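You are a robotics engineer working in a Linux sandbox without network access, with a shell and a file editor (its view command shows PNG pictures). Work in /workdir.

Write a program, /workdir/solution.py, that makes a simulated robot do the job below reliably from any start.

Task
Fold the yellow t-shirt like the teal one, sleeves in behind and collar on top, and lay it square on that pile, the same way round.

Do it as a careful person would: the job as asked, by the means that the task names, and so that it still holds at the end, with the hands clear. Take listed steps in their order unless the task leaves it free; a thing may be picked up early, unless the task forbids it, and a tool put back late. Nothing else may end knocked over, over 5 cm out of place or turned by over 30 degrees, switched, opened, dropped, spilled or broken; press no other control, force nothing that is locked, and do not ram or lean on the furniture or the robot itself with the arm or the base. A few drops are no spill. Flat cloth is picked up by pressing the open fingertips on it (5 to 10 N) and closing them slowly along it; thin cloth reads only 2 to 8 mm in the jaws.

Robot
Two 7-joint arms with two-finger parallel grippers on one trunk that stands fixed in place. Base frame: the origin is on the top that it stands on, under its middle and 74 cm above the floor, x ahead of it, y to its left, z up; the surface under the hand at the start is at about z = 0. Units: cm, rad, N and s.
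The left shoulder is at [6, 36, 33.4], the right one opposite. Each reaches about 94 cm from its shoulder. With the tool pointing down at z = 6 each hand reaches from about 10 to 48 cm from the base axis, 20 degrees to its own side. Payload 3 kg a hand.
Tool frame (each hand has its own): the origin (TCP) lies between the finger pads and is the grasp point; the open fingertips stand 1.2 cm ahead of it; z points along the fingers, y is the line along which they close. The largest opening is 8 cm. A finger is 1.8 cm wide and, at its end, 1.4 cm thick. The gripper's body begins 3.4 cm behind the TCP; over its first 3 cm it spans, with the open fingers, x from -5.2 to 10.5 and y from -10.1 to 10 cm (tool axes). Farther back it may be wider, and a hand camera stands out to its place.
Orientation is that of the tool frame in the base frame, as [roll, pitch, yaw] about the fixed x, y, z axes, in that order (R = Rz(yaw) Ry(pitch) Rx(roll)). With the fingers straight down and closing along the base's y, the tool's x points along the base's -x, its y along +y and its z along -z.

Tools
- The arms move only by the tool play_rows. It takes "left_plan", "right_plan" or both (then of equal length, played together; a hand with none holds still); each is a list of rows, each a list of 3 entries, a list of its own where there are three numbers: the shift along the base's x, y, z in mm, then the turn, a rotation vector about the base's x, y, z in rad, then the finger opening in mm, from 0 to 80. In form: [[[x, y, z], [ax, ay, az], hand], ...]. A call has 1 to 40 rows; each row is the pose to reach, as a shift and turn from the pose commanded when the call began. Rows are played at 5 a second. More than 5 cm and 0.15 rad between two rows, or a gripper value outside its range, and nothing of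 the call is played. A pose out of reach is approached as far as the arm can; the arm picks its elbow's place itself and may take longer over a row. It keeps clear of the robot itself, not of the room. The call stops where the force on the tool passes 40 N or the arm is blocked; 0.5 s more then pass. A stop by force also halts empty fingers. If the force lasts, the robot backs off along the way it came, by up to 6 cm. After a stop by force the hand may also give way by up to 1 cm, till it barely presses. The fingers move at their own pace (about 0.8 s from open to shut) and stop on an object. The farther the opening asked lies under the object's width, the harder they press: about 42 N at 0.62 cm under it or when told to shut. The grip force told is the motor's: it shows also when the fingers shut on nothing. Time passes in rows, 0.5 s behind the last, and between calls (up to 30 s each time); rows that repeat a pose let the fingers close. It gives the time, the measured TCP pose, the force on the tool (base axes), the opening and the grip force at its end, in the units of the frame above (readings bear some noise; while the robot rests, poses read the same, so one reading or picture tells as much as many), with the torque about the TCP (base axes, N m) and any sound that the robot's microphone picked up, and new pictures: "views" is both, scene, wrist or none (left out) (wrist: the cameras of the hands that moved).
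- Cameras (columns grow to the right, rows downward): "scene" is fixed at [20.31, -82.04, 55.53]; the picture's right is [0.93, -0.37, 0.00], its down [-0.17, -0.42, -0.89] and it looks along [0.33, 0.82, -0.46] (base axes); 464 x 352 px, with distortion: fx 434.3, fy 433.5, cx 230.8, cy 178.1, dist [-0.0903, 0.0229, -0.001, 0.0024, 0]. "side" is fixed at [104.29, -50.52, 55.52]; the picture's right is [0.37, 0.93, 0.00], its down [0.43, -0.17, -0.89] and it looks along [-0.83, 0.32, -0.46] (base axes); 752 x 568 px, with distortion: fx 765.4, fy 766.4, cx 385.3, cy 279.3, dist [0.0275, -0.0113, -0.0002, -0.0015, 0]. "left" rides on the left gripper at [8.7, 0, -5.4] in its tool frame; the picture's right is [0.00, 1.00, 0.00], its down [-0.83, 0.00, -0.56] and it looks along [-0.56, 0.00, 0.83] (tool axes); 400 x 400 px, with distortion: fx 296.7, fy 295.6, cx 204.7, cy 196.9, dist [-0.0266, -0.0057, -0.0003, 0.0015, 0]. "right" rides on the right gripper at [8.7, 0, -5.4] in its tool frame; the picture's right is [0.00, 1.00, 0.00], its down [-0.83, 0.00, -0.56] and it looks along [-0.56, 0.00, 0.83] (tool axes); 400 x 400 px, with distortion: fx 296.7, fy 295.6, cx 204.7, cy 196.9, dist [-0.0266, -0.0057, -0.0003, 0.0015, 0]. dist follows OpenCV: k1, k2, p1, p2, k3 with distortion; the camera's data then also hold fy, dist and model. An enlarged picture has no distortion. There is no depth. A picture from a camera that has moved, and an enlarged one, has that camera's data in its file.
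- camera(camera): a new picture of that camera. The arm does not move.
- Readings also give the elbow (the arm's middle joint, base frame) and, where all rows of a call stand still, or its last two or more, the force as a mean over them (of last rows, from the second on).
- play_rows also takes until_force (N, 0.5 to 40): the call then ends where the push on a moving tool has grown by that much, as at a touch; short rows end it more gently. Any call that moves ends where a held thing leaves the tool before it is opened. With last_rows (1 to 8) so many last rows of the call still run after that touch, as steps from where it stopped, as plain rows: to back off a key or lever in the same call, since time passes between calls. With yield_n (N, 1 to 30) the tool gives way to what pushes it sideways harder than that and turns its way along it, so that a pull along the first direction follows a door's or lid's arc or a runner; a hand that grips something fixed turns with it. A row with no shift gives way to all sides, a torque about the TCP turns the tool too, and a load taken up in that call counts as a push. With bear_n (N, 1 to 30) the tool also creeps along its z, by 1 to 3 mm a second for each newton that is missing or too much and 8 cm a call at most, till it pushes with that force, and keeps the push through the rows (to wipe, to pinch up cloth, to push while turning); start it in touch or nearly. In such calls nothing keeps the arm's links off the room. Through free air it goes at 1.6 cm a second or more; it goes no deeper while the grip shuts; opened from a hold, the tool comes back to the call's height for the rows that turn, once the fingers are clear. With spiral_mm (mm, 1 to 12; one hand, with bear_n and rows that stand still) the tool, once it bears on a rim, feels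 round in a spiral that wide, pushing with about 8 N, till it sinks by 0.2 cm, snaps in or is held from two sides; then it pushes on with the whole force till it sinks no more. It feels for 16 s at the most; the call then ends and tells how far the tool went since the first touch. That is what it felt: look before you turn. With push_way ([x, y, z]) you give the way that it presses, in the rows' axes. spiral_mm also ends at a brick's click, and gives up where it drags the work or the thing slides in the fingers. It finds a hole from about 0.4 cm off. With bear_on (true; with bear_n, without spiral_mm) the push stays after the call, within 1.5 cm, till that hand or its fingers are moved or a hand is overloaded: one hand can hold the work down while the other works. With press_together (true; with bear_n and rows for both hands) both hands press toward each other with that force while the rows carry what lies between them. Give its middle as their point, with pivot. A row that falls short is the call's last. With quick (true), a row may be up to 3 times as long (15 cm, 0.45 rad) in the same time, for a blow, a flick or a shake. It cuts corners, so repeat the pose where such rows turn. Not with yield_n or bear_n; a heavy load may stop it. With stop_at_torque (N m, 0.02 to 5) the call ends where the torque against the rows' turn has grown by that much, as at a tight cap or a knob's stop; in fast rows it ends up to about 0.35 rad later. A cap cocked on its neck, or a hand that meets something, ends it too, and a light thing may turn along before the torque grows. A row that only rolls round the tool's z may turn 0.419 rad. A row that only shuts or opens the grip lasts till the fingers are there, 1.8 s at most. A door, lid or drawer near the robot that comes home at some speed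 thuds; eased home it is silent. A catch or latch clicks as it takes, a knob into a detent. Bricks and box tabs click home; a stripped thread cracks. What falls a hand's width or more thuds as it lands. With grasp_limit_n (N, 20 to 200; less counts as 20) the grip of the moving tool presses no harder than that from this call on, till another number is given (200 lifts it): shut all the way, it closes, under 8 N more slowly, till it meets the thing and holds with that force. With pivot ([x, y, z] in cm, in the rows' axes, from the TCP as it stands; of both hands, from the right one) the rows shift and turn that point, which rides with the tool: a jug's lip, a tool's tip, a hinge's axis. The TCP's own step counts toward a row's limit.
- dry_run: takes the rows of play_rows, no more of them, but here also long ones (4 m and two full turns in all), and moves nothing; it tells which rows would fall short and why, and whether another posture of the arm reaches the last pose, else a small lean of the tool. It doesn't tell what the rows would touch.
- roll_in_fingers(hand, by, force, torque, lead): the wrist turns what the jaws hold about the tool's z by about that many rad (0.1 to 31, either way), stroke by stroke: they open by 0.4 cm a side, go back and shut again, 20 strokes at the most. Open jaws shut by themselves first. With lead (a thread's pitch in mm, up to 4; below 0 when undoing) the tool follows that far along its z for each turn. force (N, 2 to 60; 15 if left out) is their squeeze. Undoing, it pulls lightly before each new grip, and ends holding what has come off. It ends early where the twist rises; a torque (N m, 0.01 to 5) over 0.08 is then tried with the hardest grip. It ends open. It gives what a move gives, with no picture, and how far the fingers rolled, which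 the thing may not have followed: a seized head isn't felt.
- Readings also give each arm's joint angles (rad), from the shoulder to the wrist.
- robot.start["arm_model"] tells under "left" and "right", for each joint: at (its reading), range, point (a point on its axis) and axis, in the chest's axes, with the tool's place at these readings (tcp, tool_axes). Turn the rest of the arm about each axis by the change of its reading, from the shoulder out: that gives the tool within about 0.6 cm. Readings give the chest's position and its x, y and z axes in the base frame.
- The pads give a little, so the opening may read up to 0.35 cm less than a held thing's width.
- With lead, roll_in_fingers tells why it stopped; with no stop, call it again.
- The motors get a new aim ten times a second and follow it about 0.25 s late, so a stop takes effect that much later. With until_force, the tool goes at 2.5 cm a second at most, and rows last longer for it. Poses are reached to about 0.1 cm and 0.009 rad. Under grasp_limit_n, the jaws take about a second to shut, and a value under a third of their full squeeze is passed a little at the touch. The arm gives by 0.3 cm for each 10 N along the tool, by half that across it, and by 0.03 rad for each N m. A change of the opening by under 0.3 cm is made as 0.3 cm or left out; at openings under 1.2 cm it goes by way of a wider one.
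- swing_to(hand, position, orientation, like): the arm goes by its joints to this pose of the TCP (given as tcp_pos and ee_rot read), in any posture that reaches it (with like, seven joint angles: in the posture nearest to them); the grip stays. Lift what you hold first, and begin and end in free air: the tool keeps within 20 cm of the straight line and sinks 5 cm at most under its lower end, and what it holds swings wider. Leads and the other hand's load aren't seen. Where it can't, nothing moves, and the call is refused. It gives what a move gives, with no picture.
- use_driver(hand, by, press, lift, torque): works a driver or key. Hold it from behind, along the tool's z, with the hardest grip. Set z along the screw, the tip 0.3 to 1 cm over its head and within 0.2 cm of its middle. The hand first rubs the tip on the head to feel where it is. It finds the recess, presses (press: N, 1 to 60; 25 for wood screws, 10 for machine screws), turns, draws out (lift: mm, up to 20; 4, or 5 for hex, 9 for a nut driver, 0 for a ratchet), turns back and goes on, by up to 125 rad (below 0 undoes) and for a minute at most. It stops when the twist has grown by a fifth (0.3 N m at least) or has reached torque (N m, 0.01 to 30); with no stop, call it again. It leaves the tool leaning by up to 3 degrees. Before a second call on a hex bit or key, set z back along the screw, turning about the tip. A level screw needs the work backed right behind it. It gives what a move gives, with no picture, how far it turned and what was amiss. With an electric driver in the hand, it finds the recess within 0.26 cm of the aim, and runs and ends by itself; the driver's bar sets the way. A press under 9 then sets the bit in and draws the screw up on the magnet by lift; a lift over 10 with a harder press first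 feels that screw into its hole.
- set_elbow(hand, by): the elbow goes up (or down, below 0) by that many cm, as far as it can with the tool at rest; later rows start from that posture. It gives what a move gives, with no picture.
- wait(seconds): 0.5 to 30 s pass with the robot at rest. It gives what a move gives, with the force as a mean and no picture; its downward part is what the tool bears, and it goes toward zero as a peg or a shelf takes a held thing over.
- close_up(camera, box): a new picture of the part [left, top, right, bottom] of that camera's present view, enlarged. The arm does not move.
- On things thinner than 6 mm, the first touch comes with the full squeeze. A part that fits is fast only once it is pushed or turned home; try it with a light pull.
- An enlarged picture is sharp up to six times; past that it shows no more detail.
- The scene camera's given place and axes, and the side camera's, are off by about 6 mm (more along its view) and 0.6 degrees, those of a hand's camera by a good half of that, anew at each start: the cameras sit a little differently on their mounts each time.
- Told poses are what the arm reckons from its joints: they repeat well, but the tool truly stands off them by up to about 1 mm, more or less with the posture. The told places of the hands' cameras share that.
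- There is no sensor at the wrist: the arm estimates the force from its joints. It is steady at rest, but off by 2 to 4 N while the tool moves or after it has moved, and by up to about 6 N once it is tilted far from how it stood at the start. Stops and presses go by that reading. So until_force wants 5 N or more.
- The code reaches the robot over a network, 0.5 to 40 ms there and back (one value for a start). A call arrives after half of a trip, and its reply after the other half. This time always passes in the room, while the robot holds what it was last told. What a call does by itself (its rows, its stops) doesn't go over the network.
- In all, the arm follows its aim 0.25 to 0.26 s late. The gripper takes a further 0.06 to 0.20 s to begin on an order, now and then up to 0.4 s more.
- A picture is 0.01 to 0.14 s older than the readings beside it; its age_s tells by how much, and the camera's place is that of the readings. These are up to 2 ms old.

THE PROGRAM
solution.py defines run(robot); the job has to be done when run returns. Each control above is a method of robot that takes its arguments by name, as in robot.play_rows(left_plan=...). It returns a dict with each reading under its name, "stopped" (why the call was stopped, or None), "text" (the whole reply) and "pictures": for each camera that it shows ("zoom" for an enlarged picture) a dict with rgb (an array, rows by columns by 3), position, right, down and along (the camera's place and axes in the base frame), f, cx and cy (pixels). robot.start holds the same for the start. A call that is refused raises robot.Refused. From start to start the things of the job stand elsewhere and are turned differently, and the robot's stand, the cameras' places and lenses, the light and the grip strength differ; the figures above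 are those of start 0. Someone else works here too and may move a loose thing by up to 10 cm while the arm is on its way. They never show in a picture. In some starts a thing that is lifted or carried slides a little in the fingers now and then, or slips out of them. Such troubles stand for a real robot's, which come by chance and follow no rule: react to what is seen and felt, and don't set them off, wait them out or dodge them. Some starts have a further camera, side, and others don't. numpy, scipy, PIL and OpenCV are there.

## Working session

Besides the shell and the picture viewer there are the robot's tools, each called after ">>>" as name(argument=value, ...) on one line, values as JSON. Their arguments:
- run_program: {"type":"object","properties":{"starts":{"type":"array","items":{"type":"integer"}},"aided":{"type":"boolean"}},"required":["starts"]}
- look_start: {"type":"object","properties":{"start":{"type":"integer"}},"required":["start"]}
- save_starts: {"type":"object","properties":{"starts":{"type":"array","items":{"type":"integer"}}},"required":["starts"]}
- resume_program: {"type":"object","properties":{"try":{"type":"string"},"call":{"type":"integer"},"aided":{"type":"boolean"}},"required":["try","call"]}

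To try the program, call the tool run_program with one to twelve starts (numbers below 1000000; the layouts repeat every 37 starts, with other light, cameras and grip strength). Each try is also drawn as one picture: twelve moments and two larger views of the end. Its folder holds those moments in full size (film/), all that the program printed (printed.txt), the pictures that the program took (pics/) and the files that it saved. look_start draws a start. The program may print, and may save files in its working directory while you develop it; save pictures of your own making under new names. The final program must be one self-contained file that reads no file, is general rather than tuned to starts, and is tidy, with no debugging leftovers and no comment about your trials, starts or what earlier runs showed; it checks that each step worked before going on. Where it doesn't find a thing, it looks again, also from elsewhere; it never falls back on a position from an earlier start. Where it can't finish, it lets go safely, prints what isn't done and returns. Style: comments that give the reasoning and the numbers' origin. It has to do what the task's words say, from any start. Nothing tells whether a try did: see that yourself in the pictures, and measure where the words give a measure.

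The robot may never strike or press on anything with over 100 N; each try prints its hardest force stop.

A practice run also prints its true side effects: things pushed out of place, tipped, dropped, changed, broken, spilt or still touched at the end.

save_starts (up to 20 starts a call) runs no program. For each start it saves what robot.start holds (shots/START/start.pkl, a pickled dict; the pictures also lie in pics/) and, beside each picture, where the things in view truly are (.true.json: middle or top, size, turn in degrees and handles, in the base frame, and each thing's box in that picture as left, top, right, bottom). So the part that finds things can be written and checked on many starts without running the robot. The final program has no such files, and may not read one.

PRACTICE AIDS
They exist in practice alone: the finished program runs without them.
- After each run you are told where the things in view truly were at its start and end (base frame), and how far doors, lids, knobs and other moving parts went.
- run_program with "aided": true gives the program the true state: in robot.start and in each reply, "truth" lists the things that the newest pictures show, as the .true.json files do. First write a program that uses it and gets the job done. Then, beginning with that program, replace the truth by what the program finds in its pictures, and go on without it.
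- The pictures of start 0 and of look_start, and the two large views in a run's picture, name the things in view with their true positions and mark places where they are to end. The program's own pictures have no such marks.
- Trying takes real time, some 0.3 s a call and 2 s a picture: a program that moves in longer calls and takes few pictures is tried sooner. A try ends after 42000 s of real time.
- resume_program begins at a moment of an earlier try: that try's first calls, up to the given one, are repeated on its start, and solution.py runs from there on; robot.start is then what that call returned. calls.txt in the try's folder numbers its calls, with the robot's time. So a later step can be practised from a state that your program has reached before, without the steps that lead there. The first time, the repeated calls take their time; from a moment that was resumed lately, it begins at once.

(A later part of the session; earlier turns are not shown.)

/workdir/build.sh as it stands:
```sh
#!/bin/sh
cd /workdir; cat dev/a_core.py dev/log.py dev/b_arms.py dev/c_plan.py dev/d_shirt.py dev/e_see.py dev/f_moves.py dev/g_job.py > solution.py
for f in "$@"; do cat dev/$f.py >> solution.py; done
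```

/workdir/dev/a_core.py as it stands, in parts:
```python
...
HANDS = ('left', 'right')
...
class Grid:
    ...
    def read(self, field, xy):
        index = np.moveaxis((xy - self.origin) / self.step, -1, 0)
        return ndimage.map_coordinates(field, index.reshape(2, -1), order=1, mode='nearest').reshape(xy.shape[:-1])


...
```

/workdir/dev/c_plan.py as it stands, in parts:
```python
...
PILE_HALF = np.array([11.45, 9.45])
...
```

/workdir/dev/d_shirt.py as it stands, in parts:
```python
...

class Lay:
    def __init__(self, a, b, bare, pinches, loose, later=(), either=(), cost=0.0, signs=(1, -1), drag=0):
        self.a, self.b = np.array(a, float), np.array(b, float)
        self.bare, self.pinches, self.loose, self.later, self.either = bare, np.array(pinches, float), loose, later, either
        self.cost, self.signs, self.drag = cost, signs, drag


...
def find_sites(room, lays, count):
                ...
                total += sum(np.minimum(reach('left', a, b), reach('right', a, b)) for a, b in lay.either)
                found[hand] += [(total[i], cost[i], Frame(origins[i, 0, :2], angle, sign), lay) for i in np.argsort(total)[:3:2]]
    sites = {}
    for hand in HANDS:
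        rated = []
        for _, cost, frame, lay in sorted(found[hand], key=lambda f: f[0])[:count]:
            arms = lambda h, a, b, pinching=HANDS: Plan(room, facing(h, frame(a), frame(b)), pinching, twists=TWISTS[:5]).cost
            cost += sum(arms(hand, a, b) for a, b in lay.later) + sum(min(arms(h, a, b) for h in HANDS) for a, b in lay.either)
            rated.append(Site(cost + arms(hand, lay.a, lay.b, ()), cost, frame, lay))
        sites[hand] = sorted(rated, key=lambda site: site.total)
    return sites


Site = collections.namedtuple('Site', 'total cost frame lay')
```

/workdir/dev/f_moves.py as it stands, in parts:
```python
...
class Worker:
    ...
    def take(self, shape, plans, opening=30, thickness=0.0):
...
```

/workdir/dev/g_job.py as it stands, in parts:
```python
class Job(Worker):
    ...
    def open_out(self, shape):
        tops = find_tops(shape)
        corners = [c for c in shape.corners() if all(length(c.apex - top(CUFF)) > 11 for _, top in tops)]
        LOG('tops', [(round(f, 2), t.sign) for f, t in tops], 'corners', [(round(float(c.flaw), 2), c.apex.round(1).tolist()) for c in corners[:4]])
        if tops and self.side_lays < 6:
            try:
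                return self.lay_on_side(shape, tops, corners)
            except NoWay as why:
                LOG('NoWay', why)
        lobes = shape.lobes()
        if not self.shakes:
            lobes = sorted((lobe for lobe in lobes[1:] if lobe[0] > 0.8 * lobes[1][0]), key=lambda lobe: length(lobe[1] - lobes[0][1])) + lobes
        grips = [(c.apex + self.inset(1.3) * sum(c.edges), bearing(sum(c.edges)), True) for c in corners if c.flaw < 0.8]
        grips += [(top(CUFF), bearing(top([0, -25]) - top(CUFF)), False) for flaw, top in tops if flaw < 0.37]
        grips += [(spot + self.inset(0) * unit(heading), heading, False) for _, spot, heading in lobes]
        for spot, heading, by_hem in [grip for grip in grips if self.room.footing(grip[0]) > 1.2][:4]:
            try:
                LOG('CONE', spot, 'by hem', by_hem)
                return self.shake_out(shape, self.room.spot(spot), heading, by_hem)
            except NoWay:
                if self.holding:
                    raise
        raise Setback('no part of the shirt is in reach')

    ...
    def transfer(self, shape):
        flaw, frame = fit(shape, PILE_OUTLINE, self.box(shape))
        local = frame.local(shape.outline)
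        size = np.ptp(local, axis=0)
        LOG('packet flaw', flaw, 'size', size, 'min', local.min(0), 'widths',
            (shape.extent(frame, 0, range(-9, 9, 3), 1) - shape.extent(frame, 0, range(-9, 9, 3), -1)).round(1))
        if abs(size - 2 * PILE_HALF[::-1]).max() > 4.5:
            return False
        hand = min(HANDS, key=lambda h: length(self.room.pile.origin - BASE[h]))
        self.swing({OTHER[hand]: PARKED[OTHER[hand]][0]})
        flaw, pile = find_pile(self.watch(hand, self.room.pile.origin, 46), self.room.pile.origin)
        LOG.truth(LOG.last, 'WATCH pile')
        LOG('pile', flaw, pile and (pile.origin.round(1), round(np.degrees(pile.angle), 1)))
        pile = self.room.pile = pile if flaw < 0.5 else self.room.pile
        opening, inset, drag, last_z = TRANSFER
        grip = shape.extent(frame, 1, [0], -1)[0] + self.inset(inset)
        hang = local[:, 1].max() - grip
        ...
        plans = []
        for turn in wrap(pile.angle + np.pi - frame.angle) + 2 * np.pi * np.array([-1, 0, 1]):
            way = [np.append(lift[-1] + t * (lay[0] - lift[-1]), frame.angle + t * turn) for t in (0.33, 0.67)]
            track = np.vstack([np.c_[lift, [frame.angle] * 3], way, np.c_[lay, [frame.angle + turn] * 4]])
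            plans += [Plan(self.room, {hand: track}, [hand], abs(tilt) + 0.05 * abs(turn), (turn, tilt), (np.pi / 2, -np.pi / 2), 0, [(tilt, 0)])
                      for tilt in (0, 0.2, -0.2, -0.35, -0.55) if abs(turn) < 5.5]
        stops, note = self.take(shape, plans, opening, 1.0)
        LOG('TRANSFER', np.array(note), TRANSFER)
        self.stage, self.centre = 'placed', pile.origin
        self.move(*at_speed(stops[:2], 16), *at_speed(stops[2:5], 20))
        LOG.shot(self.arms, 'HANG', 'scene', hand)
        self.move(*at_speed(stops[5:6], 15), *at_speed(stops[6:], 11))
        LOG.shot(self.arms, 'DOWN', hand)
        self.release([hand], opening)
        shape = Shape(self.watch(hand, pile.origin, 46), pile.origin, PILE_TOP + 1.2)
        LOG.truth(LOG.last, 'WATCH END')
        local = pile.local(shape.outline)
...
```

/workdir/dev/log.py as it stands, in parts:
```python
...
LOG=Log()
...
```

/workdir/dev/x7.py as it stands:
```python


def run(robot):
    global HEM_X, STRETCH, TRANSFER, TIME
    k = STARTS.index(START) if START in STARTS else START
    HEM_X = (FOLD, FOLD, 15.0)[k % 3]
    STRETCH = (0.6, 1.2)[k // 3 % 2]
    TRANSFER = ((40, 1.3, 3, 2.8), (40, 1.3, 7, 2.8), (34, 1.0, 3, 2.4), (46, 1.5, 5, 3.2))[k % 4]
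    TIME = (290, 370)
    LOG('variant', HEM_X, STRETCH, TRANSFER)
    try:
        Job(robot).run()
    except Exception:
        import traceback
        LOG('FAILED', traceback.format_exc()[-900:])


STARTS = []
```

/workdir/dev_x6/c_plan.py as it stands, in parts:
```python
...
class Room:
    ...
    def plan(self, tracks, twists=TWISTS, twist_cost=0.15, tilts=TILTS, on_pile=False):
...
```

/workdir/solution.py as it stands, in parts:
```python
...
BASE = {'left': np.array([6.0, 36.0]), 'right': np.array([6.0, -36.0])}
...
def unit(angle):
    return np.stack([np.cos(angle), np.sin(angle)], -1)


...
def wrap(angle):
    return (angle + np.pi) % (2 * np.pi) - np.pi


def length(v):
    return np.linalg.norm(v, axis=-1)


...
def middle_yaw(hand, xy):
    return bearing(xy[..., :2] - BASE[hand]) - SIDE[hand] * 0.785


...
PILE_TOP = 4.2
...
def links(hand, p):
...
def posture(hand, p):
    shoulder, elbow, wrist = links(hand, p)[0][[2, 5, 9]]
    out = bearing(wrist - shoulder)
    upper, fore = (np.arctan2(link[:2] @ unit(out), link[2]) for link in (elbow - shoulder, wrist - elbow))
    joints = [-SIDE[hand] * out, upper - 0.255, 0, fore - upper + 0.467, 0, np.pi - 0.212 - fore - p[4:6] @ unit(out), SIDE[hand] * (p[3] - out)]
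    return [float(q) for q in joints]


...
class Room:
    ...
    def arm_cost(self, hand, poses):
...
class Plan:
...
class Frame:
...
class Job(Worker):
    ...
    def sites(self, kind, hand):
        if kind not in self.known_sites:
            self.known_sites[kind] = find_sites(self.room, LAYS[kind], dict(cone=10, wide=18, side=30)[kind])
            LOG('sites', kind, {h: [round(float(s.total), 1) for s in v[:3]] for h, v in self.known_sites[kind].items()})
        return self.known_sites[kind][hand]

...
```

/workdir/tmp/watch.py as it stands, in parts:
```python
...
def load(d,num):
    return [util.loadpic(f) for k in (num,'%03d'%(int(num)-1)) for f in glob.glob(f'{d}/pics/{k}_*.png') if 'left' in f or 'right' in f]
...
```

```bash
cd /workdir && sed -i 's/for c in corners if c.flaw < 0.8\]$/for c in corners if c.flaw < 0.8 and shape.area > 550]/' dev/g_job.py && grep -n "area > 550" dev/g_job.py | cut -c1-80; ./build.sh x7 air; (OMP_NUM_THREADS=1 python tmp/mock.py 0 3 1 2 &  OMP_NUM_THREADS=1 python tmp/mock.py 10 13 34 8; wait); for s in 0 3 1 2 8 10 13 34; do echo == $s; grep -E "^sites|plan cost|SIDE|WIDE|SETB|FAIL|placed" tmp/mock/x_start$s/log.txt | cut -c1-150 | tr '\n' '|' | sed 's/plan cost/pc/g; s/ tries 0 swings 1//g'; echo; done
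```

```text
148:        grips = [(c.apex + self.inset(1.3) * sum(c.edges), bearing(sum(c.edg
10 sim 135 cpu 14.9
13 sim 156 cpu 17.6
34 sim 136 cpu 16.4
8 sim 134 cpu 22.5
0 sim 173 cpu 18.1
3 sim 196 cpu 20.6
1 sim 159 cpu 20.1
2 sim 138 cpu 22.1
== 0
sites wide {'left': [0.1, 0.2, 0.2], 'right': [0.1, 0.1, 0.2]}|sites side {'left': [0.7, 0.8, 0.9], 'right': [0.8, 0.9, 0.9]}|sites cone {'left': [0.1, 0.1, 0.1], 'right': [0.0, 0.0, 0.0]}|pc 0.44 extra 0.44|pc 0.2 extra 0.16|WIDE [31.4, -36.82] 210 sleeve hand right laycost 0.0|pc 0.44 extra 0.44|pc 0.19 extra 0.09|WIDE [29.18, -24.6] 240 sleeve hand left laycost 0.0|pc 2.77 extra 2.56|SIDE berth [32.0, -16.0] 150 -1 drag 14 rough 1 flap on top True|pc 0.0 extra 0.0|pc 1.01 extra 0.0|pc 7.34 extra 0.26|placed [-9.07, -11.16] [9.0, 10.78] fit [(0.07, [-0.0, 0.0], 0.0), (0.31, [-0.0, -0.6], 3.14)]|
== 3
sites wide {'left': [0.2, 0.3, 0.3], 'right': [0.3, 0.4, 0.4]}|sites side {'left': [0.7, 0.8, 0.9], 'right': [0.7, 0.8, 0.8]}|sites cone {'left': [0.1, 0.1, 0.1], 'right': [0.0, 0.0, 0.0]}|pc 0.52 extra 0.52|pc 0.42 extra 0.35|WIDE [29.39, -27.15] 230 sleeve hand right laycost 0.0|pc 0.49 extra 0.48|pc 0.29 extra 0.23|WIDE [28.75, -25.44] 230 sleeve hand left laycost 0.0|pc 3.06 extra 2.85|SIDE berth [32.0, -16.0] 150 -1 drag 14 rough 1 flap on top True|pc 1.01 extra 0.83|SIDE berth [32.0, -16.0] 150 -1 drag 14 rough 0 flap on top True|pc 0.0 extra 0.0|pc 1.01 extra 0.0|pc 0.3 extra 0.06|placed [-9.07, -11.13] [9.07, 10.83] fit [(0.06, [-0.0, 0.0], 0.0), (0.3, [-0.0, -0.6], -3.13)]|
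== 1
sites wide {'left': [0.8, 0.8, 0.9], 'right': [0.8, 0.8, 0.9]}|sites side {'left': [3.1, 3.1, 3.5], 'right': [3.6, 4.0, 4.1]}|sites cone {'left': [0.1, 0.1, 0.1], 'right': [0.2, 0.3, 0.3]}|pc 1.98 extra 1.93|pc 0.89 extra 0.84|WIDE [22.52, 36.22] 170 sleeve hand left laycost 0.0|pc 5.49 extra 5.02|SIDE berth [26.0, 6.0] 130 -1 drag 9 rough 1 flap on top True|pc 3.38 extra 2.96|SIDE berth [26.0, 6.0] 130 -1 drag 9 rough 0 flap on top True|pc 0.2 extra 0.0|pc 0.63 extra 0.0|pc 0.22 extra 0.15|placed [-9.01, -11.09] [8.99, 10.77] fit [(0.06, [0.0, 0.0], -0.0), (0.31, [-0.0, -0.6], -3.13)]|
== 2
sites wide {'left': [1.0, 1.1, 1.2], 'right': [1.3, 1.4, 1.5]}|sites side {'left': [4.3, 4.7, 5.0], 'right': [5.2, 5.6, 6.0]}|sites cone {'left': [0.1, 0.1, 0.2], 'right': [0.2, 0.2, 0.4]}|pc 3.16 extra 2.67|pc 1.16 extra 1.09|WIDE [26.52, 20.22] 170 sleeve hand left laycost 0.0|pc 6.84 extra 6.11|SIDE berth [20.0, 2.0] 100 -1 drag 14 rough 1 flap on top True|pc 0.13 extra 0.0|pc 0.9 extra 0.0|pc 0.15 extra 0.13|placed [-8.99, -11.12] [9.02, 10.74] fit [(0.07, [0.0, 0.0], 0.0), (0.3, [0.1, -0.7], -3.14)]|
== 8
sites wide {'left': [0.6, 0.6, 0.6], 'right': [1.1, 1.2, 1.2]}|sites side {'left': [4.0, 4.4, 4.7], 'right': [3.7, 4.1, 4.5]}|sites cone {'left': [0.1, 0.1, 0.1], 'right': [0.2, 0.2, 0.3]}|pc 2.32 extra 2.27|pc 0.69 extra 0.64|WIDE [22.52, 34.22] 170 sleeve hand left laycost 0.0|pc 6.18 extra 5.71|SIDE berth [28.0, 26.0] 70 -1 drag 14 rough 1 flap on top True|pc 0.25 extra 0.0|pc 1.08 extra 0.0|pc 0.59 extra 0.45|placed [-8.99, -11.18] [9.1, 10.77] fit [(0.07, [0.0, 0.0], 0.0), (0.3, [0.0, -0.6], -3.14)]|
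== 10
sites wide {'left': [0.9, 0.9, 0.9], 'right': [0.7, 0.7, 0.8]}|sites side {'left': [4.2, 4.6, 4.7], 'right': [6.3, 6.4, 6.7]}|sites cone {'left': [0.0, 0.1, 0.1], 'right': [0.1, 0.3, 0.3]}|pc 2.67 extra 2.56|pc 0.95 extra 0.91|WIDE [20.52, 36.22] 170 sleeve hand left laycost 0.56|pc 6.43 extra 5.95|SIDE berth [28.0, 26.0] 70 -1 drag 14 rough 1 flap on top True|pc 0.25 extra 0.0|pc 0.95 extra 0.0|pc 0.59 extra 0.44|placed [-8.97, -11.13] [9.02, 10.69] fit [(0.07, [0.0, 0.0], 0.0), (0.28, [0.0, -0.6], -3.14)]|
== 13
sites wide {'left': [0.8, 0.8, 0.9], 'right': [1.2, 1.4, 1.5]}|sites side {'left': [3.6, 4.0, 4.3], 'right': [3.5, 3.9, 4.2]}|sites cone {'left': [0.1, 0.1, 0.1], 'right': [0.2, 0.2, 0.3]}|pc 2.27 extra 2.22|pc 0.94 extra 0.79|WIDE [29.0, 18.0] 180 sleeve hand left laycost 0.0|pc 6.27 extra 5.96|SIDE berth [28.0, 24.0] 60 -1 drag 14 rough 1 flap on top True|pc 3.97 extra 3.79|SIDE berth [28.0, 24.0] 60 -1 drag 14 rough 0 flap on top True|pc 0.17 extra 0.0|pc 0.9 extra 0.0|pc 0.6 extra 0.44|placed [-9.01, -11.13] [9.05, 10.78] fit [(0.06, [0.0, 0.0], 0.0), (0.31, [0.0, -0.6], 3.14)]|
== 34
sites wide {'left': [0.7, 0.7, 0.7], 'right': [1.3, 1.4, 1.4]}|sites side {'left': [8.9, 9.3, 9.7], 'right': [11.4, 12.1, 12.5]}|sites cone {'left': [0.1, 0.1, 0.1], 'right': [0.2, 0.2, 0.4]}|pc 4.91 extra 4.77|pc 0.78 extra 0.73|WIDE [20.52, 36.22] 170 sleeve hand left laycost 0.0|pc 10.93 extra 9.57|SIDE berth [18.0, 4.0] 100 -1 drag 14 rough 1 flap on top True|pc 0.23 extra 0.0|pc 1.34 extra 0.0|pc 0.3 extra 0.12|placed [-9.03, -11.16] [9.02, 10.76] fit [(0.06, [0.0, 0.0], -0.0), (0.31, [-0.0, -0.6], -3.13)]|
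```

```bash
cd /workdir && cat > tmp/t41.py <<'E'
import sys,os,pickle,glob
os.chdir('/workdir/tmp'); sys.path.insert(0,'/workdir')
from solution import *
L=pickle.load(open('/workdir/tmp/layouts.pkl','rb')); L[25].update(ways=L[26]['ways'],edges=L[26]['edges'])
def plans_for(room,frame,hand):
    pile=room.pile; grip=-10; hang=20.7; drag=3; last_z=2.8
    lift = frame([(0, grip, 1.5), (0, grip + 3, 13), (0, grip + 10, 31)])
    lay = pile([(0, grip + y, PILE_TOP + z) for y, z in ((hang + drag + 3, hang + 5), (0.5 * (hang + drag), 0.5 * hang + 1.5), (4, 6), (0, last_z))])
    plans = []
    for turn in wrap(pile.angle + np.pi - frame.angle) + 2 * np.pi * np.array([-1, 0, 1]):
        way = [np.append(lift[-1] + t * (lay[0] - lift[-1]), frame.angle + t * turn) for t in (0.33, 0.67)]
        track = np.vstack([np.c_[lift, [frame.angle] * 3], way, np.c_[lay, [frame.angle + turn] * 4]])
        plans += [Plan(room, {hand: track}, [hand], abs(tilt) + 0.05 * abs(turn), (turn, tilt), (np.pi / 2, -np.pi / 2), 0, [(tilt, 0)])
                  for tilt in (0, 0.2, -0.2, -0.35, -0.55) if abs(turn) < 5.5]
    return sorted(plans,key=lambda p:p.cost)
for n in sorted(L):
    l=L[n]
    if l['pile'][1]>0: continue
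    room=Room(l['ways'],l['edges'],Frame(l['pile'],l['collar']))
    out=[]
    for ang in (150,330):
        c=np.array([32,-16])+10*unit(np.radians(ang))
        P=plans_for(room,Frame(c,np.radians(ang)),'right')
        out.append((round(float(P[0].cost),1),np.round(P[0].note,2).tolist()))
        if n==0:
            for p in P[:4]:
                poses=np.array([s['right'] for s in p.stops])
                print(round(p.cost,1),np.round(p.note,2),room.arm_cost('right',poses)[1].round(1),links('right',poses)[1].round(0),(poses[:,3]-middle_yaw('right',poses)).round(1))
    print(n,np.round(l['pile'],0),round(np.degrees(l['collar'])),round(float(length(room.pile([0,-10])-BASE['right'])),1),out)
E
python tmp/t41.py
```

```text
7.5 [1.27 0.2 ] [0.1 4.9 0.1 0.1 0.  0.  1.1 5.8 3.8] [24. 19. 24. 24. 27. 33. 21. 19. 19.] [-0.4 -0.5 -0.7  0.1  0.8  1.5  2.   2.3  2.5]
7.9 [-5.01 -0.2 ] [0.5 5.1 0.1 0.  0.  0.  1.1 5.8 3.8] [24. 19. 24. 25. 31. 33. 21. 19. 19.] [ 2.8  2.7  2.4  1.1 -0.2 -1.6 -1.2 -0.9 -0.7]
125.1 [-5.01 -0.35] [ 0.6 33.8  1.8  0.1  0.   0.   0.1  0.3  0.2] [23. 17. 20. 24. 34. 36. 24. 22. 23.] [ 2.8  2.7  2.4  1.1 -0.2 -1.6 -1.2 -0.9 -0.7]
126.9 [1.27 0.  ] [0.000e+00 2.000e-01 0.000e+00 0.000e+00 0.000e+00 0.000e+00 4.130e+01
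 2.141e+02 9.980e+01] [26. 23. 28. 26. 27. 30. 17. 15. 15.] [-0.4 -0.5 -0.7  0.   0.8  1.5  2.   2.3  2.5]
0.7 [-1.87 -0.35] [0.  0.  0.  0.  0.  0.  0.1 0.3 0.2] [33. 33. 41. 40. 38. 36. 24. 22. 23.] [-0.4 -0.3 -0.2 -0.6 -1.1 -1.6 -1.2 -0.9 -0.7]
0.8 [-1.87 -0.55] [0. 0. 0. 0. 0. 0. 0. 0. 0.] [37. 37. 44. 44. 42. 39. 29. 27. 27.] [-0.4 -0.3 -0.2 -0.6 -1.1 -1.6 -1.2 -0.9 -0.7]
3.8 [-1.87 -0.2 ] [0.  0.  0.  0.  0.  0.  1.1 5.8 3.8] [30. 29. 38. 37. 35. 33. 21. 19. 19.] [-0.4 -0.3 -0.2 -0.6 -1.1 -1.6 -1.2 -0.9 -0.7]
4.0 [-1.87  0.2 ] [0.4 0.8 3.  0.1 0.  0.  1.1 5.8 3.8] [30. 29. 38. 37. 35. 33. 21. 19. 19.] [2.7 2.8 3.  2.5 2.  1.5 2.  2.3 2.5]
0 [ 27. -48.] 43 23.2 [(7.5, [1.27, 0.2]), (0.7, [-1.87, -0.35])]
3 [ 34. -52.] 42 30.6 [(0.3, [1.26, 0.0]), (0.3, [-1.88, 0.0])]
4 [ 26. -46.] 46 22.0 [(12.1, [1.33, 0.2]), (0.8, [-1.82, -0.55])]
7 [ 29. -46.] 49 24.2 [(7.1, [1.38, 0.2]), (0.6, [-1.76, -0.35])]
9 [ 32. -51.] 44 29.1 [(1.0, [1.29, 0.0]), (0.4, [-1.85, -0.2])]
11 [ 26. -44.] 44 19.7 [(57.7, [1.29, 0.2]), (0.8, [-1.85, -0.55])]
12 [ 28. -55.] 45 30.2 [(0.8, [1.31, 0.0]), (0.4, [-1.83, -0.2])]
14 [ 29. -48.] 48 25.6 [(7.0, [1.36, 0.2]), (0.5, [-1.78, -0.35])]
15 [ 31. -57.] 53 35.1 [(0.3, [1.45, 0.0]), (0.1, [-1.69, 0.0])]
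17 [ 26. -44.] 48 20.6 [(36.3, [1.36, 0.2]), (0.8, [-1.78, -0.55])]
18 [ 26. -44.] 47 20.0 [(51.3, [1.34, 0.2]), (0.8, [-1.8, -0.55])]
19 [ 27. -46.] 45 22.4 [(8.1, [1.31, 0.2]), (0.8, [-1.83, -0.55])]
20 [ 26. -46.] 45 21.0 [(24.7, [1.31, 0.2]), (0.8, [-1.83, -0.55])]
22 [ 27. -46.] 47 22.1 [(10.7, [1.34, 0.2]), (0.8, [-1.8, -0.55])]
24 [ 27. -48.] 49 23.8 [(7.4, [1.38, 0.2]), (0.7, [-1.76, -0.35])]
25 [ 35. -52.] 50 32.7 [(0.2, [1.4, 0.0]), (0.2, [-1.75, 0.0])]
26 [ 34. -54.] 45 32.1 [(0.2, [1.31, 0.0]), (0.2, [-1.83, 0.0])]
27 [ 28. -49.] 47 25.4 [(7.0, [1.34, 0.2]), (0.5, [-1.8, -0.35])]
28 [ 29. -49.] 52 27.0 [(6.9, [1.43, 0.2]), (0.5, [-1.71, -0.35])]
29 [ 29. -47.] 53 25.1 [(7.1, [1.45, 0.2]), (0.6, [-1.69, -0.35])]
30 [ 24. -51.] 43 24.4 [(7.3, [1.27, 0.2]), (0.6, [-1.87, -0.35])]
31 [ 24. -49.] 51 23.9 [(7.9, [1.41, 0.2]), (0.8, [-1.73, -0.55])]
32 [ 28. -47.] 41 23.0 [(7.5, [1.24, 0.2]), (0.7, [-1.9, -0.35])]
33 [ 29. -47.] 51 25.4 [(7.0, [1.41, 0.2]), (0.5, [-1.73, -0.35])]
35 [ 23. -51.] 47 24.4 [(7.7, [1.34, 0.2]), (0.7, [-1.8, -0.35])]
36 [ 26. -45.] 48 21.3 [(20.6, [1.36, 0.2]), (0.8, [-1.78, -0.55])]
```

```bash
cd /workdir && python - <<'E'
p='dev/d_shirt.py'; s=open(p).read()
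s=s.replace("""class Lay:
""","""def pile_hand(room):
    return min(HANDS, key=lambda h: length(room.pile.origin - BASE[h]))


def transfer_plans(room, packet, grip=-10.0, hang=20.7, drag=3, last_z=2.8):
    hand, plans = pile_hand(room), []
    lift = packet([(0, grip, 1.5), (0, grip + 3, 13), (0, grip + 10, 31)])
    lay = room.pile([(0, grip + y, PILE_TOP + z) for y, z in ((hang + drag + 3, hang + 5), (0.5 * (hang + drag), 0.5 * hang + 1.5), (4, 6), (0, last_z))])
    for turn in wrap(room.pile.angle + np.pi - packet.angle) + 2 * np.pi * np.array([-1, 0, 1]):
        way = [np.append(lift[-1] + t * (lay[0] - lift[-1]), packet.angle + t * turn) for t in (0.33, 0.67)]
        track = np.vstack([np.c_[lift, [packet.angle] * 3], way, np.c_[lay, [packet.angle + turn] * 4]])
        for tilts, cost in (([0], 0), ([-0.2], 0.2), ([0.2], 0.2), ([-0.35], 0.35), ([-0.5], 0.5), ([0, -0.3, -0.5], 1.2)):
            if abs(turn) < 5.5:
                plans.append(Plan(room, {hand: track}, [hand], cost + 0.05 * abs(turn), (turn, tilts), (np.pi / 2, -np.pi / 2), 0, [(t, 0) for t in tilts]))
    return plans


class Lay:
""")
s=s.replace("""            rated.append(Site(""","""            if lay.either:
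                cost += min(plan.cost for plan in transfer_plans(room, Frame(frame([0, -PILE_HALF[0]]), frame.angle)))
            rated.append(Site(""")
open(p,'w').write(s)
p='dev/g_job.py'; s=open(p).read()
a=s.index("        lift = frame([(0, grip, 1.5)"); b=s.index("        self.stage, self.centre = 'placed'")
s=s[:a]+"""        stops, note = self.take(shape, transfer_plans(self.room, frame, grip, hang, drag, last_z), opening, 1.0)
        LOG('TRANSFER', note, TRANSFER)
"""+s[b:]
s=s.replace("hand = min(HANDS, key=lambda h: length(self.room.pile.origin - BASE[h]))","hand = pile_hand(self.room)")
s=s.replace("side=30","side=40")
open(p,'w').write(s)
E
./build.sh x7 air; (OMP_NUM_THREADS=1 python tmp/mock.py 0 11 9 &  OMP_NUM_THREADS=1 python tmp/mock.py 4 30 21; wait); for s in 0 11 9 4 30 21; do echo == $s; grep -E "^sites side|plan cost|SIDE|WIDE|SETB|FAIL|TRANS" tmp/mock/x_start$s/log.txt | cut -c1-150 | tr '\n' '|' | sed 's/plan cost/pc/g; s/ tries 0 swings 1//g'; echo; done
```

```text
4 sim 137 cpu 30.8
30 sim 176 cpu 27.2
21 sim 199 cpu 34.5
0 sim 201 cpu 33.7
11 sim 157 cpu 29.7
9 sim 197 cpu 34.2
== 0
sites side {'left': [1.9, 2.0, 2.1], 'right': [1.5, 1.5, 1.6]}|pc 0.78 extra 0.78|pc 0.2 extra 0.16|WIDE [31.4, -36.82] 210 sleeve hand right laycost 0.0|pc 1.04 extra 1.04|pc 0.19 extra 0.09|WIDE [29.18, -24.6] 240 sleeve hand left laycost 0.0|pc 4.2 extra 3.98|SIDE berth [44.0, -8.0] 130 1 drag 9 rough 1 flap on top False|pc 2.26 extra 1.97|SIDE berth [44.0, -8.0] 130 1 drag 9 rough 0 flap on top True|pc 0.06 extra 0.0|pc 0.2 extra 0.0|pc 0.84 extra 0.58|TRANSFER (np.float64(-4.66005983449945), [-0.35]) (40, 1.3, 3, 2.8)|
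== 11
sites side {'left': [2.3, 2.3, 2.3], 'right': [1.6, 1.6, 1.9]}|pc 0.89 extra 0.89|pc 0.29 extra 0.23|WIDE [29.39, -25.15] 230 sleeve hand right laycost 0.0|pc 4.03 extra 3.8|SIDE berth [36.0, -20.0] 320 1 drag 14 rough 1 flap on top True|pc 2.01 extra 1.86|SIDE berth [34.0, -18.0] 320 1 drag 14 rough 0 flap on top True|pc 0.01 extra 0.0|pc 0.68 extra 0.0|pc 0.85 extra 0.58|TRANSFER (np.float64(-1.6792339075154596), [-0.5]) (46, 1.5, 5, 3.2)|
== 9
sites side {'left': [1.6, 1.6, 1.7], 'right': [1.1, 1.3, 1.3]}|pc 0.7 extra 0.7|pc 0.36 extra 0.26|WIDE [29.82, -24.6] 240 sleeve hand right laycost 0.0|pc 0.72 extra 0.71|pc 0.41 extra 0.3|WIDE [29.82, -24.6] 240 sleeve hand right laycost 0.0|pc 3.53 extra 3.29|SIDE berth [34.0, -18.0] 320 1 drag 14 rough 1 flap on top True|pc 1.44 extra 1.38|SIDE berth [34.0, -18.0] 320 1 drag 14 rough 0 flap on top True|pc 0.01 extra 0.0|pc 0.68 extra 0.0|pc 0.35 extra 0.28|TRANSFER (np.float64(-1.683596549422559), [-0.2]) (40, 1.3, 7, 2.8)|
== 4
sites side {'left': [2.0, 2.0, 2.2], 'right': [1.5, 1.6, 1.6]}|pc 0.95 extra 0.87|pc 0.37 extra 0.33|WIDE [29.4, -32.82] 210 sleeve hand right laycost 0.0|pc 3.71 extra 3.63|SIDE berth [34.0, -16.0] 310 1 drag 14 rough 1 flap on top True|pc 0.01 extra 0.0|pc 0.53 extra 0.0|pc 0.7 extra 0.57|TRANSFER (np.float64(-1.4749034674242179), [-0.5]) (40, 1.3, 3, 2.8)|
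== 30
sites side {'left': [2.5, 2.7, 2.9], 'right': [1.8, 2.0, 2.1]}|pc 0.98 extra 0.98|pc 0.27 extra 0.22|WIDE [28.56, -27.25] 220 sleeve hand right laycost 0.0|pc 1.04 extra 0.98|pc 0.36 extra 0.25|WIDE [28.56, -27.25] 220 sleeve hand right laycost 0.0|pc 3.94 extra 3.75|SIDE berth [34.0, -22.0] 310 1 drag 14 rough 1 flap on top True|pc 0.03 extra 0.0|pc 1.13 extra 0.0|pc 0.62 extra 0.43|TRANSFER (np.float64(-1.51610894159516), [-0.35]) (34, 1.0, 3, 2.4)|
== 21
sites side {'left': [0.5, 0.5, 0.5], 'right': [0.5, 0.6, 0.6]}|pc 0.38 extra 0.27|pc 0.12 extra 0.11|WIDE [26.02, -31.82] 200 sleeve hand right laycost 0.0|pc 0.26 extra 0.26|pc 0.12 extra 0.08|WIDE [28.85, -28.61] 220 sleeve hand left laycost 0.0|pc 2.71 extra 2.61|SIDE berth [36.0, -16.0] 100 -1 drag 14 rough 1 flap on top True|pc 0.71 extra 0.62|SIDE berth [36.0, -16.0] 100 -1 drag 14 rough 0 flap on top True|pc 0.0 extra 0.0|pc 0.22 extra 0.0|pc 0.18 extra 0.08|TRANSFER (np.float64(-1.6653542065810827), [0]) (40, 1.3, 7, 2.8)|
```

```bash
cd /workdir && sed -i 's/^STARTS = .*/STARTS = [0, 3, 4, 9, 11, 21, 30, 12, 15, 1, 5, 8]/' dev/x7.py && ./build.sh x7 && tail -3 solution.py
```

```text
STARTS = [0, 3, 4, 9, 11, 21, 30, 12, 15, 1, 5, 8]
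```

>>> run_program(starts=[0,3,4,9,11,21,30,12,15,1,5,8], aided=true)

```text
start 0: the program ran to its end; ended at 316 s after 139 calls; force stops 0; side effects: none; picture: runs/016_start0/film.png
truly, at the start (base frame, cm): yellow t-shirt middle [46.7, -24.5, 2.8], its own corners (two of the hem, then the upper outer ends) [[40.4, -26.3, 0.2], [47.5, -32.2, 0.2], [51.5, -32.9, 0.1], [38.7, -19.8, 0.1]], the middle of its top edge [56.3, -21.0, 0.2], 21% lying open; folded teal t-shirt middle [27.4, -47.6, 3.1], turned -47.0 degrees; folded white t-shirt middle [27.2, -47.6, 1.0], turned -50.0 degrees
truly, at the end (base frame, cm): yellow t-shirt middle [42.0, -39.3, 1.2], its own corners (two of the hem, then the upper outer ends) [[37.4, -17.8, 1.3], [34.5, -23.8, 1.4], [48.9, -49.2, 2.2], [56.7, -34.1, 0.1]], the middle of its top edge [43.4, -54.6, 0.2], 58% lying open

start 3: the program ran to its end; ended at 186 s after 83 calls; force stops 0; side effects: none; picture: runs/016_start3/film.png
truly, at the start (base frame, cm): yellow t-shirt middle [49.6, -27.9, 2.8], its own corners (two of the hem, then the upper outer ends) [[44.3, -31.7, 0.2], [52.9, -34.9, 0.2], [57.0, -34.2, 0.1], [40.4, -26.2, 0.1]], the middle of its top edge [57.4, -21.3, 0.2], 21% lying open; folded teal t-shirt middle [33.9, -52.0, 3.1], turned -48.0 degrees; folded white t-shirt middle [33.8, -52.1, 1.0], turned -51.0 degrees
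truly, at the end (base frame, cm): yellow t-shirt middle [34.6, -50.9, 5.7], its own corners (two of the hem, then the upper outer ends) [[36.0, -37.3, 0.5], [46.9, -50.3, 4.2], [35.7, -47.5, 5.2], [37.0, -53.2, 6.1]], the middle of its top edge [42.9, -46.1, 4.3], 29% lying open; folded teal t-shirt middle [33.9, -52.0, 3.1], turned -48.0 degrees; folded white t-shirt middle [33.8, -52.1, 1.0], turned -51.0 degrees

start 4: the program ran to its end; ended at 319 s after 138 calls; force stops 0; side effects: none; picture: runs/016_start4/film.png
truly, at the start (base frame, cm): yellow t-shirt middle [37.7, -17.4, 2.8], its own corners (two of the hem, then the upper outer ends) [[32.4, -21.1, 0.2], [40.9, -24.4, 0.2], [44.9, -23.8, 0.1], [28.6, -15.6, 0.1]], the middle of its top edge [45.6, -11.0, 0.2], 21% lying open; folded teal t-shirt middle [26.1, -46.5, 3.1], turned -44.0 degrees; folded white t-shirt middle [25.8, -46.4, 1.0], turned -47.0 degrees
truly, at the end (base frame, cm): yellow t-shirt middle [27.6, -46.6, 5.8], its own corners (two of the hem, then the upper outer ends) [[25.4, -38.4, 5.0], [37.3, -42.4, 4.3], [36.9, -42.9, 5.5], [28.8, -52.0, 5.1]], the middle of its top edge [34.3, -37.8, 3.7], 28% lying open; folded teal t-shirt middle [26.1, -46.5, 3.1], turned -44.0 degrees; folded white t-shirt middle [25.8, -46.4, 1.0], turned -47.0 degrees

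start 9: the program ran to its end; ended at 319 s after 165 calls; force stops 0; side effects: none; picture: runs/016_start9/film.png
truly, at the start (base frame, cm): yellow t-shirt middle [45.4, -25.2, 2.8], its own corners (two of the hem, then the upper outer ends) [[41.4, -30.5, 0.2], [50.6, -30.9, 0.2], [54.2, -29.1, 0.1], [36.1, -26.4, 0.1]], the middle of its top edge [50.9, -16.7, 0.2], 20% lying open; folded teal t-shirt middle [32.4, -50.9, 3.1], turned -46.0 degrees; folded white t-shirt middle [32.2, -50.9, 1.0], turned -49.0 degrees
truly, at the end (base frame, cm): yellow t-shirt middle [36.6, -19.9, 0.6], its own corners (two of the hem, then the upper outer ends) [[9.8, -9.8, 0.5], [39.6, -3.8, 2.0], [53.0, -36.1, 0.1], [42.2, -2.5, 0.6]], the middle of its top edge [51.0, -26.8, 0.2], 56% lying open

start 11: the program ran to its end; ended at 294 s after 131 calls; force stops 0; side effects: none; picture: runs/016_start11/film.png
truly, at the start (base frame, cm): yellow t-shirt middle [43.7, -23.0, 2.8], its own corners (two of the hem, then the upper outer ends) [[37.8, -25.9, 0.2], [45.8, -30.4, 0.2], [49.9, -30.4, 0.1], [34.9, -19.8, 0.1]], the middle of its top edge [52.4, -17.8, 0.2], 21% lying open; folded teal t-shirt middle [25.7, -44.3, 3.1], turned -46.0 degrees; folded white t-shirt middle [25.4, -44.3, 1.0], turned -48.0 degrees
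truly, at the end (base frame, cm): yellow t-shirt middle [32.2, -17.2, 0.8], its own corners (two of the hem, then the upper outer ends) [[13.0, -6.3, 1.1], [25.0, -9.4, 0.2], [53.1, -6.2, 0.8], [39.0, -19.3, 0.5]], the middle of its top edge [45.8, -30.4, 0.2], 61% lying open

start 21: the program ran to its end; ended at 167 s after 98 calls; force stops 0; side effects: none; picture: runs/016_start21/film.png
truly, at the start (base frame, cm): yellow t-shirt middle [21.5, 14.1, 2.8], its own corners (two of the hem, then the upper outer ends) [[28.0, 13.6, 0.2], [23.4, 21.6, 0.2], [19.9, 23.6, 0.1], [27.4, 6.9, 0.1]], the middle of its top edge [11.3, 14.1, 0.2], 21% lying open; folded teal t-shirt middle [48.4, 26.8, 3.1], turned 94.0 degrees; folded white t-shirt middle [48.4, 26.2, 1.0], turned 92.0 degrees
truly, at the end (base frame, cm): yellow t-shirt middle [38.2, -22.9, 0.8], its own corners (two of the hem, then the upper outer ends) [[60.3, -31.7, 0.2], [47.9, -8.6, 0.2], [15.7, -10.1, 1.0], [43.6, -46.3, 0.5]], the middle of its top edge [35.7, -22.6, 0.2], 63% lying open; folded teal t-shirt middle [48.4, 26.8, 3.1], turned 94.0 degrees; folded white t-shirt middle [48.4, 26.2, 1.0], turned 92.0 degrees

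start 30: the program ran to its end; ended at 419 s after 247 calls; force stops 0; side effects: none; picture: runs/016_start30/film.png
truly, at the start (base frame, cm): yellow t-shirt middle [39.8, -28.3, 2.8], its own corners (two of the hem, then the upper outer ends) [[35.6, -33.3, 0.2], [44.8, -34.3, 0.2], [48.5, -32.6, 0.1], [30.5, -29.0, 0.1]], the middle of its top edge [45.7, -20.0, 0.2], 21% lying open; folded teal t-shirt middle [24.3, -51.0, 3.1], turned -47.0 degrees; folded white t-shirt middle [24.1, -51.0, 1.0], turned -50.0 degrees
truly, at the end (base frame, cm): yellow t-shirt middle [33.0, -22.1, 0.8], its own corners (two of the hem, then the upper outer ends) [[23.2, -1.6, 2.0], [19.4, -9.2, 0.6], [45.1, -27.0, 0.9], [36.4, -28.1, 2.7]], the middle of its top edge [44.8, -38.1, 0.2], 51% lying open; leaflet middle [17.6, -0.9, -19.2], turned 45.0 degrees

start 12: the program ran to its end; ended at 398 s after 199 calls; force stops 0; side effects: none; picture: runs/016_start12/film.png
truly, at the start (base frame, cm): yellow t-shirt middle [49.7, -33.0, 2.8], its own corners (two of the hem, then the upper outer ends) [[43.6, -35.4, 0.2], [51.2, -40.6, 0.2], [55.2, -40.9, 0.1], [41.2, -29.1, 0.1]], the middle of its top edge [58.8, -28.6, 0.2], 20% lying open; folded teal t-shirt middle [28.5, -54.9, 3.1], turned -45.0 degrees; folded white t-shirt middle [28.2, -54.8, 1.0], turned -48.0 degrees
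truly, at the end (base frame, cm): yellow t-shirt middle [33.2, -20.9, 0.8], its own corners (two of the hem, then the upper outer ends) [[16.0, -6.2, 0.7], [23.5, -1.1, 1.3], [36.8, -29.4, 2.1], [44.3, -25.7, 1.1]], the middle of its top edge [45.8, -36.1, 0.2], 51% lying open; leaflet middle [24.7, -8.0, -19.2], turned 45.0 degrees

start 15: the program ran to its end; ended at 295 s after 137 calls; force stops 0; side effects: none; picture: runs/016_start15/film.png
truly, at the start (base frame, cm): yellow t-shirt middle [46.6, -35.2, 2.8], its own corners (two of the hem, then the upper outer ends) [[40.7, -38.2, 0.2], [48.8, -42.6, 0.2], [52.8, -42.6, 0.1], [37.8, -32.2, 0.1]], the middle of its top edge [55.3, -30.0, 0.2], 20% lying open; folded teal t-shirt middle [31.2, -57.4, 3.1], turned -37.0 degrees; folded white t-shirt middle [30.7, -56.8, 1.0], turned -40.0 degrees
truly, at the end (base frame, cm): yellow t-shirt middle [32.6, -57.8, 6.2], its own corners (two of the hem, then the upper outer ends) [[32.4, -51.7, 4.3], [39.7, -57.5, 4.3], [32.1, -55.3, 6.1], [39.1, -57.0, 6.4]], the middle of its top edge [40.8, -49.8, 3.3], 26% lying open; folded teal t-shirt middle [31.2, -57.4, 3.1], turned -37.0 degrees; folded white t-shirt middle [30.7, -56.8, 1.0], turned -40.0 degrees

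start 1: the program ran to its end; ended at 397 s after 199 calls; force stops 0; side effects: none; picture: runs/016_start1/film.png
truly, at the start (base frame, cm): yellow t-shirt middle [27.6, 32.4, 2.8], its own corners (two of the hem, then the upper outer ends) [[31.4, 27.1, 0.2], [34.7, 35.6, 0.2], [34.1, 39.6, 0.1], [25.8, 23.3, 0.1]], the middle of its top edge [21.2, 40.4, 0.2], 21% lying open; folded teal t-shirt middle [50.1, 17.4, 3.1], turned 53.0 degrees; folded white t-shirt middle [49.6, 16.8, 1.0], turned 50.0 degrees
truly, at the end (base frame, cm): yellow t-shirt middle [25.0, 31.9, 1.0], its own corners (two of the hem, then the upper outer ends) [[37.4, 44.6, 0.2], [18.6, 56.0, 0.9], [41.4, 33.3, 0.6], [26.3, 24.0, 2.3]], the middle of its top edge [25.0, 13.5, 0.2], 49% lying open

start 5: the program ran to its end; ended at 354 s after 160 calls; force stops 0; side effects: none; picture: runs/016_start5/film.png
truly, at the start (base frame, cm): yellow t-shirt middle [32.6, 47.5, 2.8], its own corners (two of the hem, then the upper outer ends) [[35.8, 41.8, 0.2], [39.9, 50.0, 0.2], [39.6, 54.1, 0.1], [30.0, 38.5, 0.1]], the middle of its top edge [26.9, 55.9, 0.2], 20% lying open; folded teal t-shirt middle [57.5, 30.2, 3.1], turned 50.0 degrees; folded white t-shirt middle [57.1, 29.8, 1.0], turned 47.0 degrees
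truly, at the end (base frame, cm): yellow t-shirt middle [27.4, 22.4, 1.1], its own corners (two of the hem, then the upper outer ends) [[45.4, 26.5, 2.7], [38.1, 39.4, 0.7], [23.7, 15.4, 4.1], [33.0, 6.3, 0.4]], the middle of its top edge [8.8, 14.8, 1.1], 54% lying open

start 8: the program ran to its end; ended at 398 s after 181 calls; force stops 0; side effects: none; picture: runs/016_start8/film.png
truly, at the start (base frame, cm): yellow t-shirt middle [28.3, 37.1, 2.8], its own corners (two of the hem, then the upper outer ends) [[33.0, 32.5, 0.2], [34.7, 41.6, 0.2], [33.3, 45.4, 0.1], [28.2, 27.8, 0.1]], the middle of its top edge [20.5, 43.8, 0.2], 20% lying open; folded teal t-shirt middle [46.7, 14.3, 3.1], turned 51.0 degrees; folded white t-shirt middle [46.2, 13.8, 1.0], turned 48.0 degrees
truly, at the end (base frame, cm): yellow t-shirt middle [47.2, 14.6, 6.0], its own corners (two of the hem, then the upper outer ends) [[33.4, 16.8, 3.6], [46.6, 27.1, 5.3], [47.6, 12.3, 8.0], [46.4, 16.7, 4.8]], the middle of its top edge [38.5, 21.9, 4.3], 26% lying open; folded teal t-shirt middle [46.7, 14.4, 3.1], turned 50.0 degrees; folded white t-shirt middle [46.2, 13.8, 1.0], turned 48.0 degrees
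```

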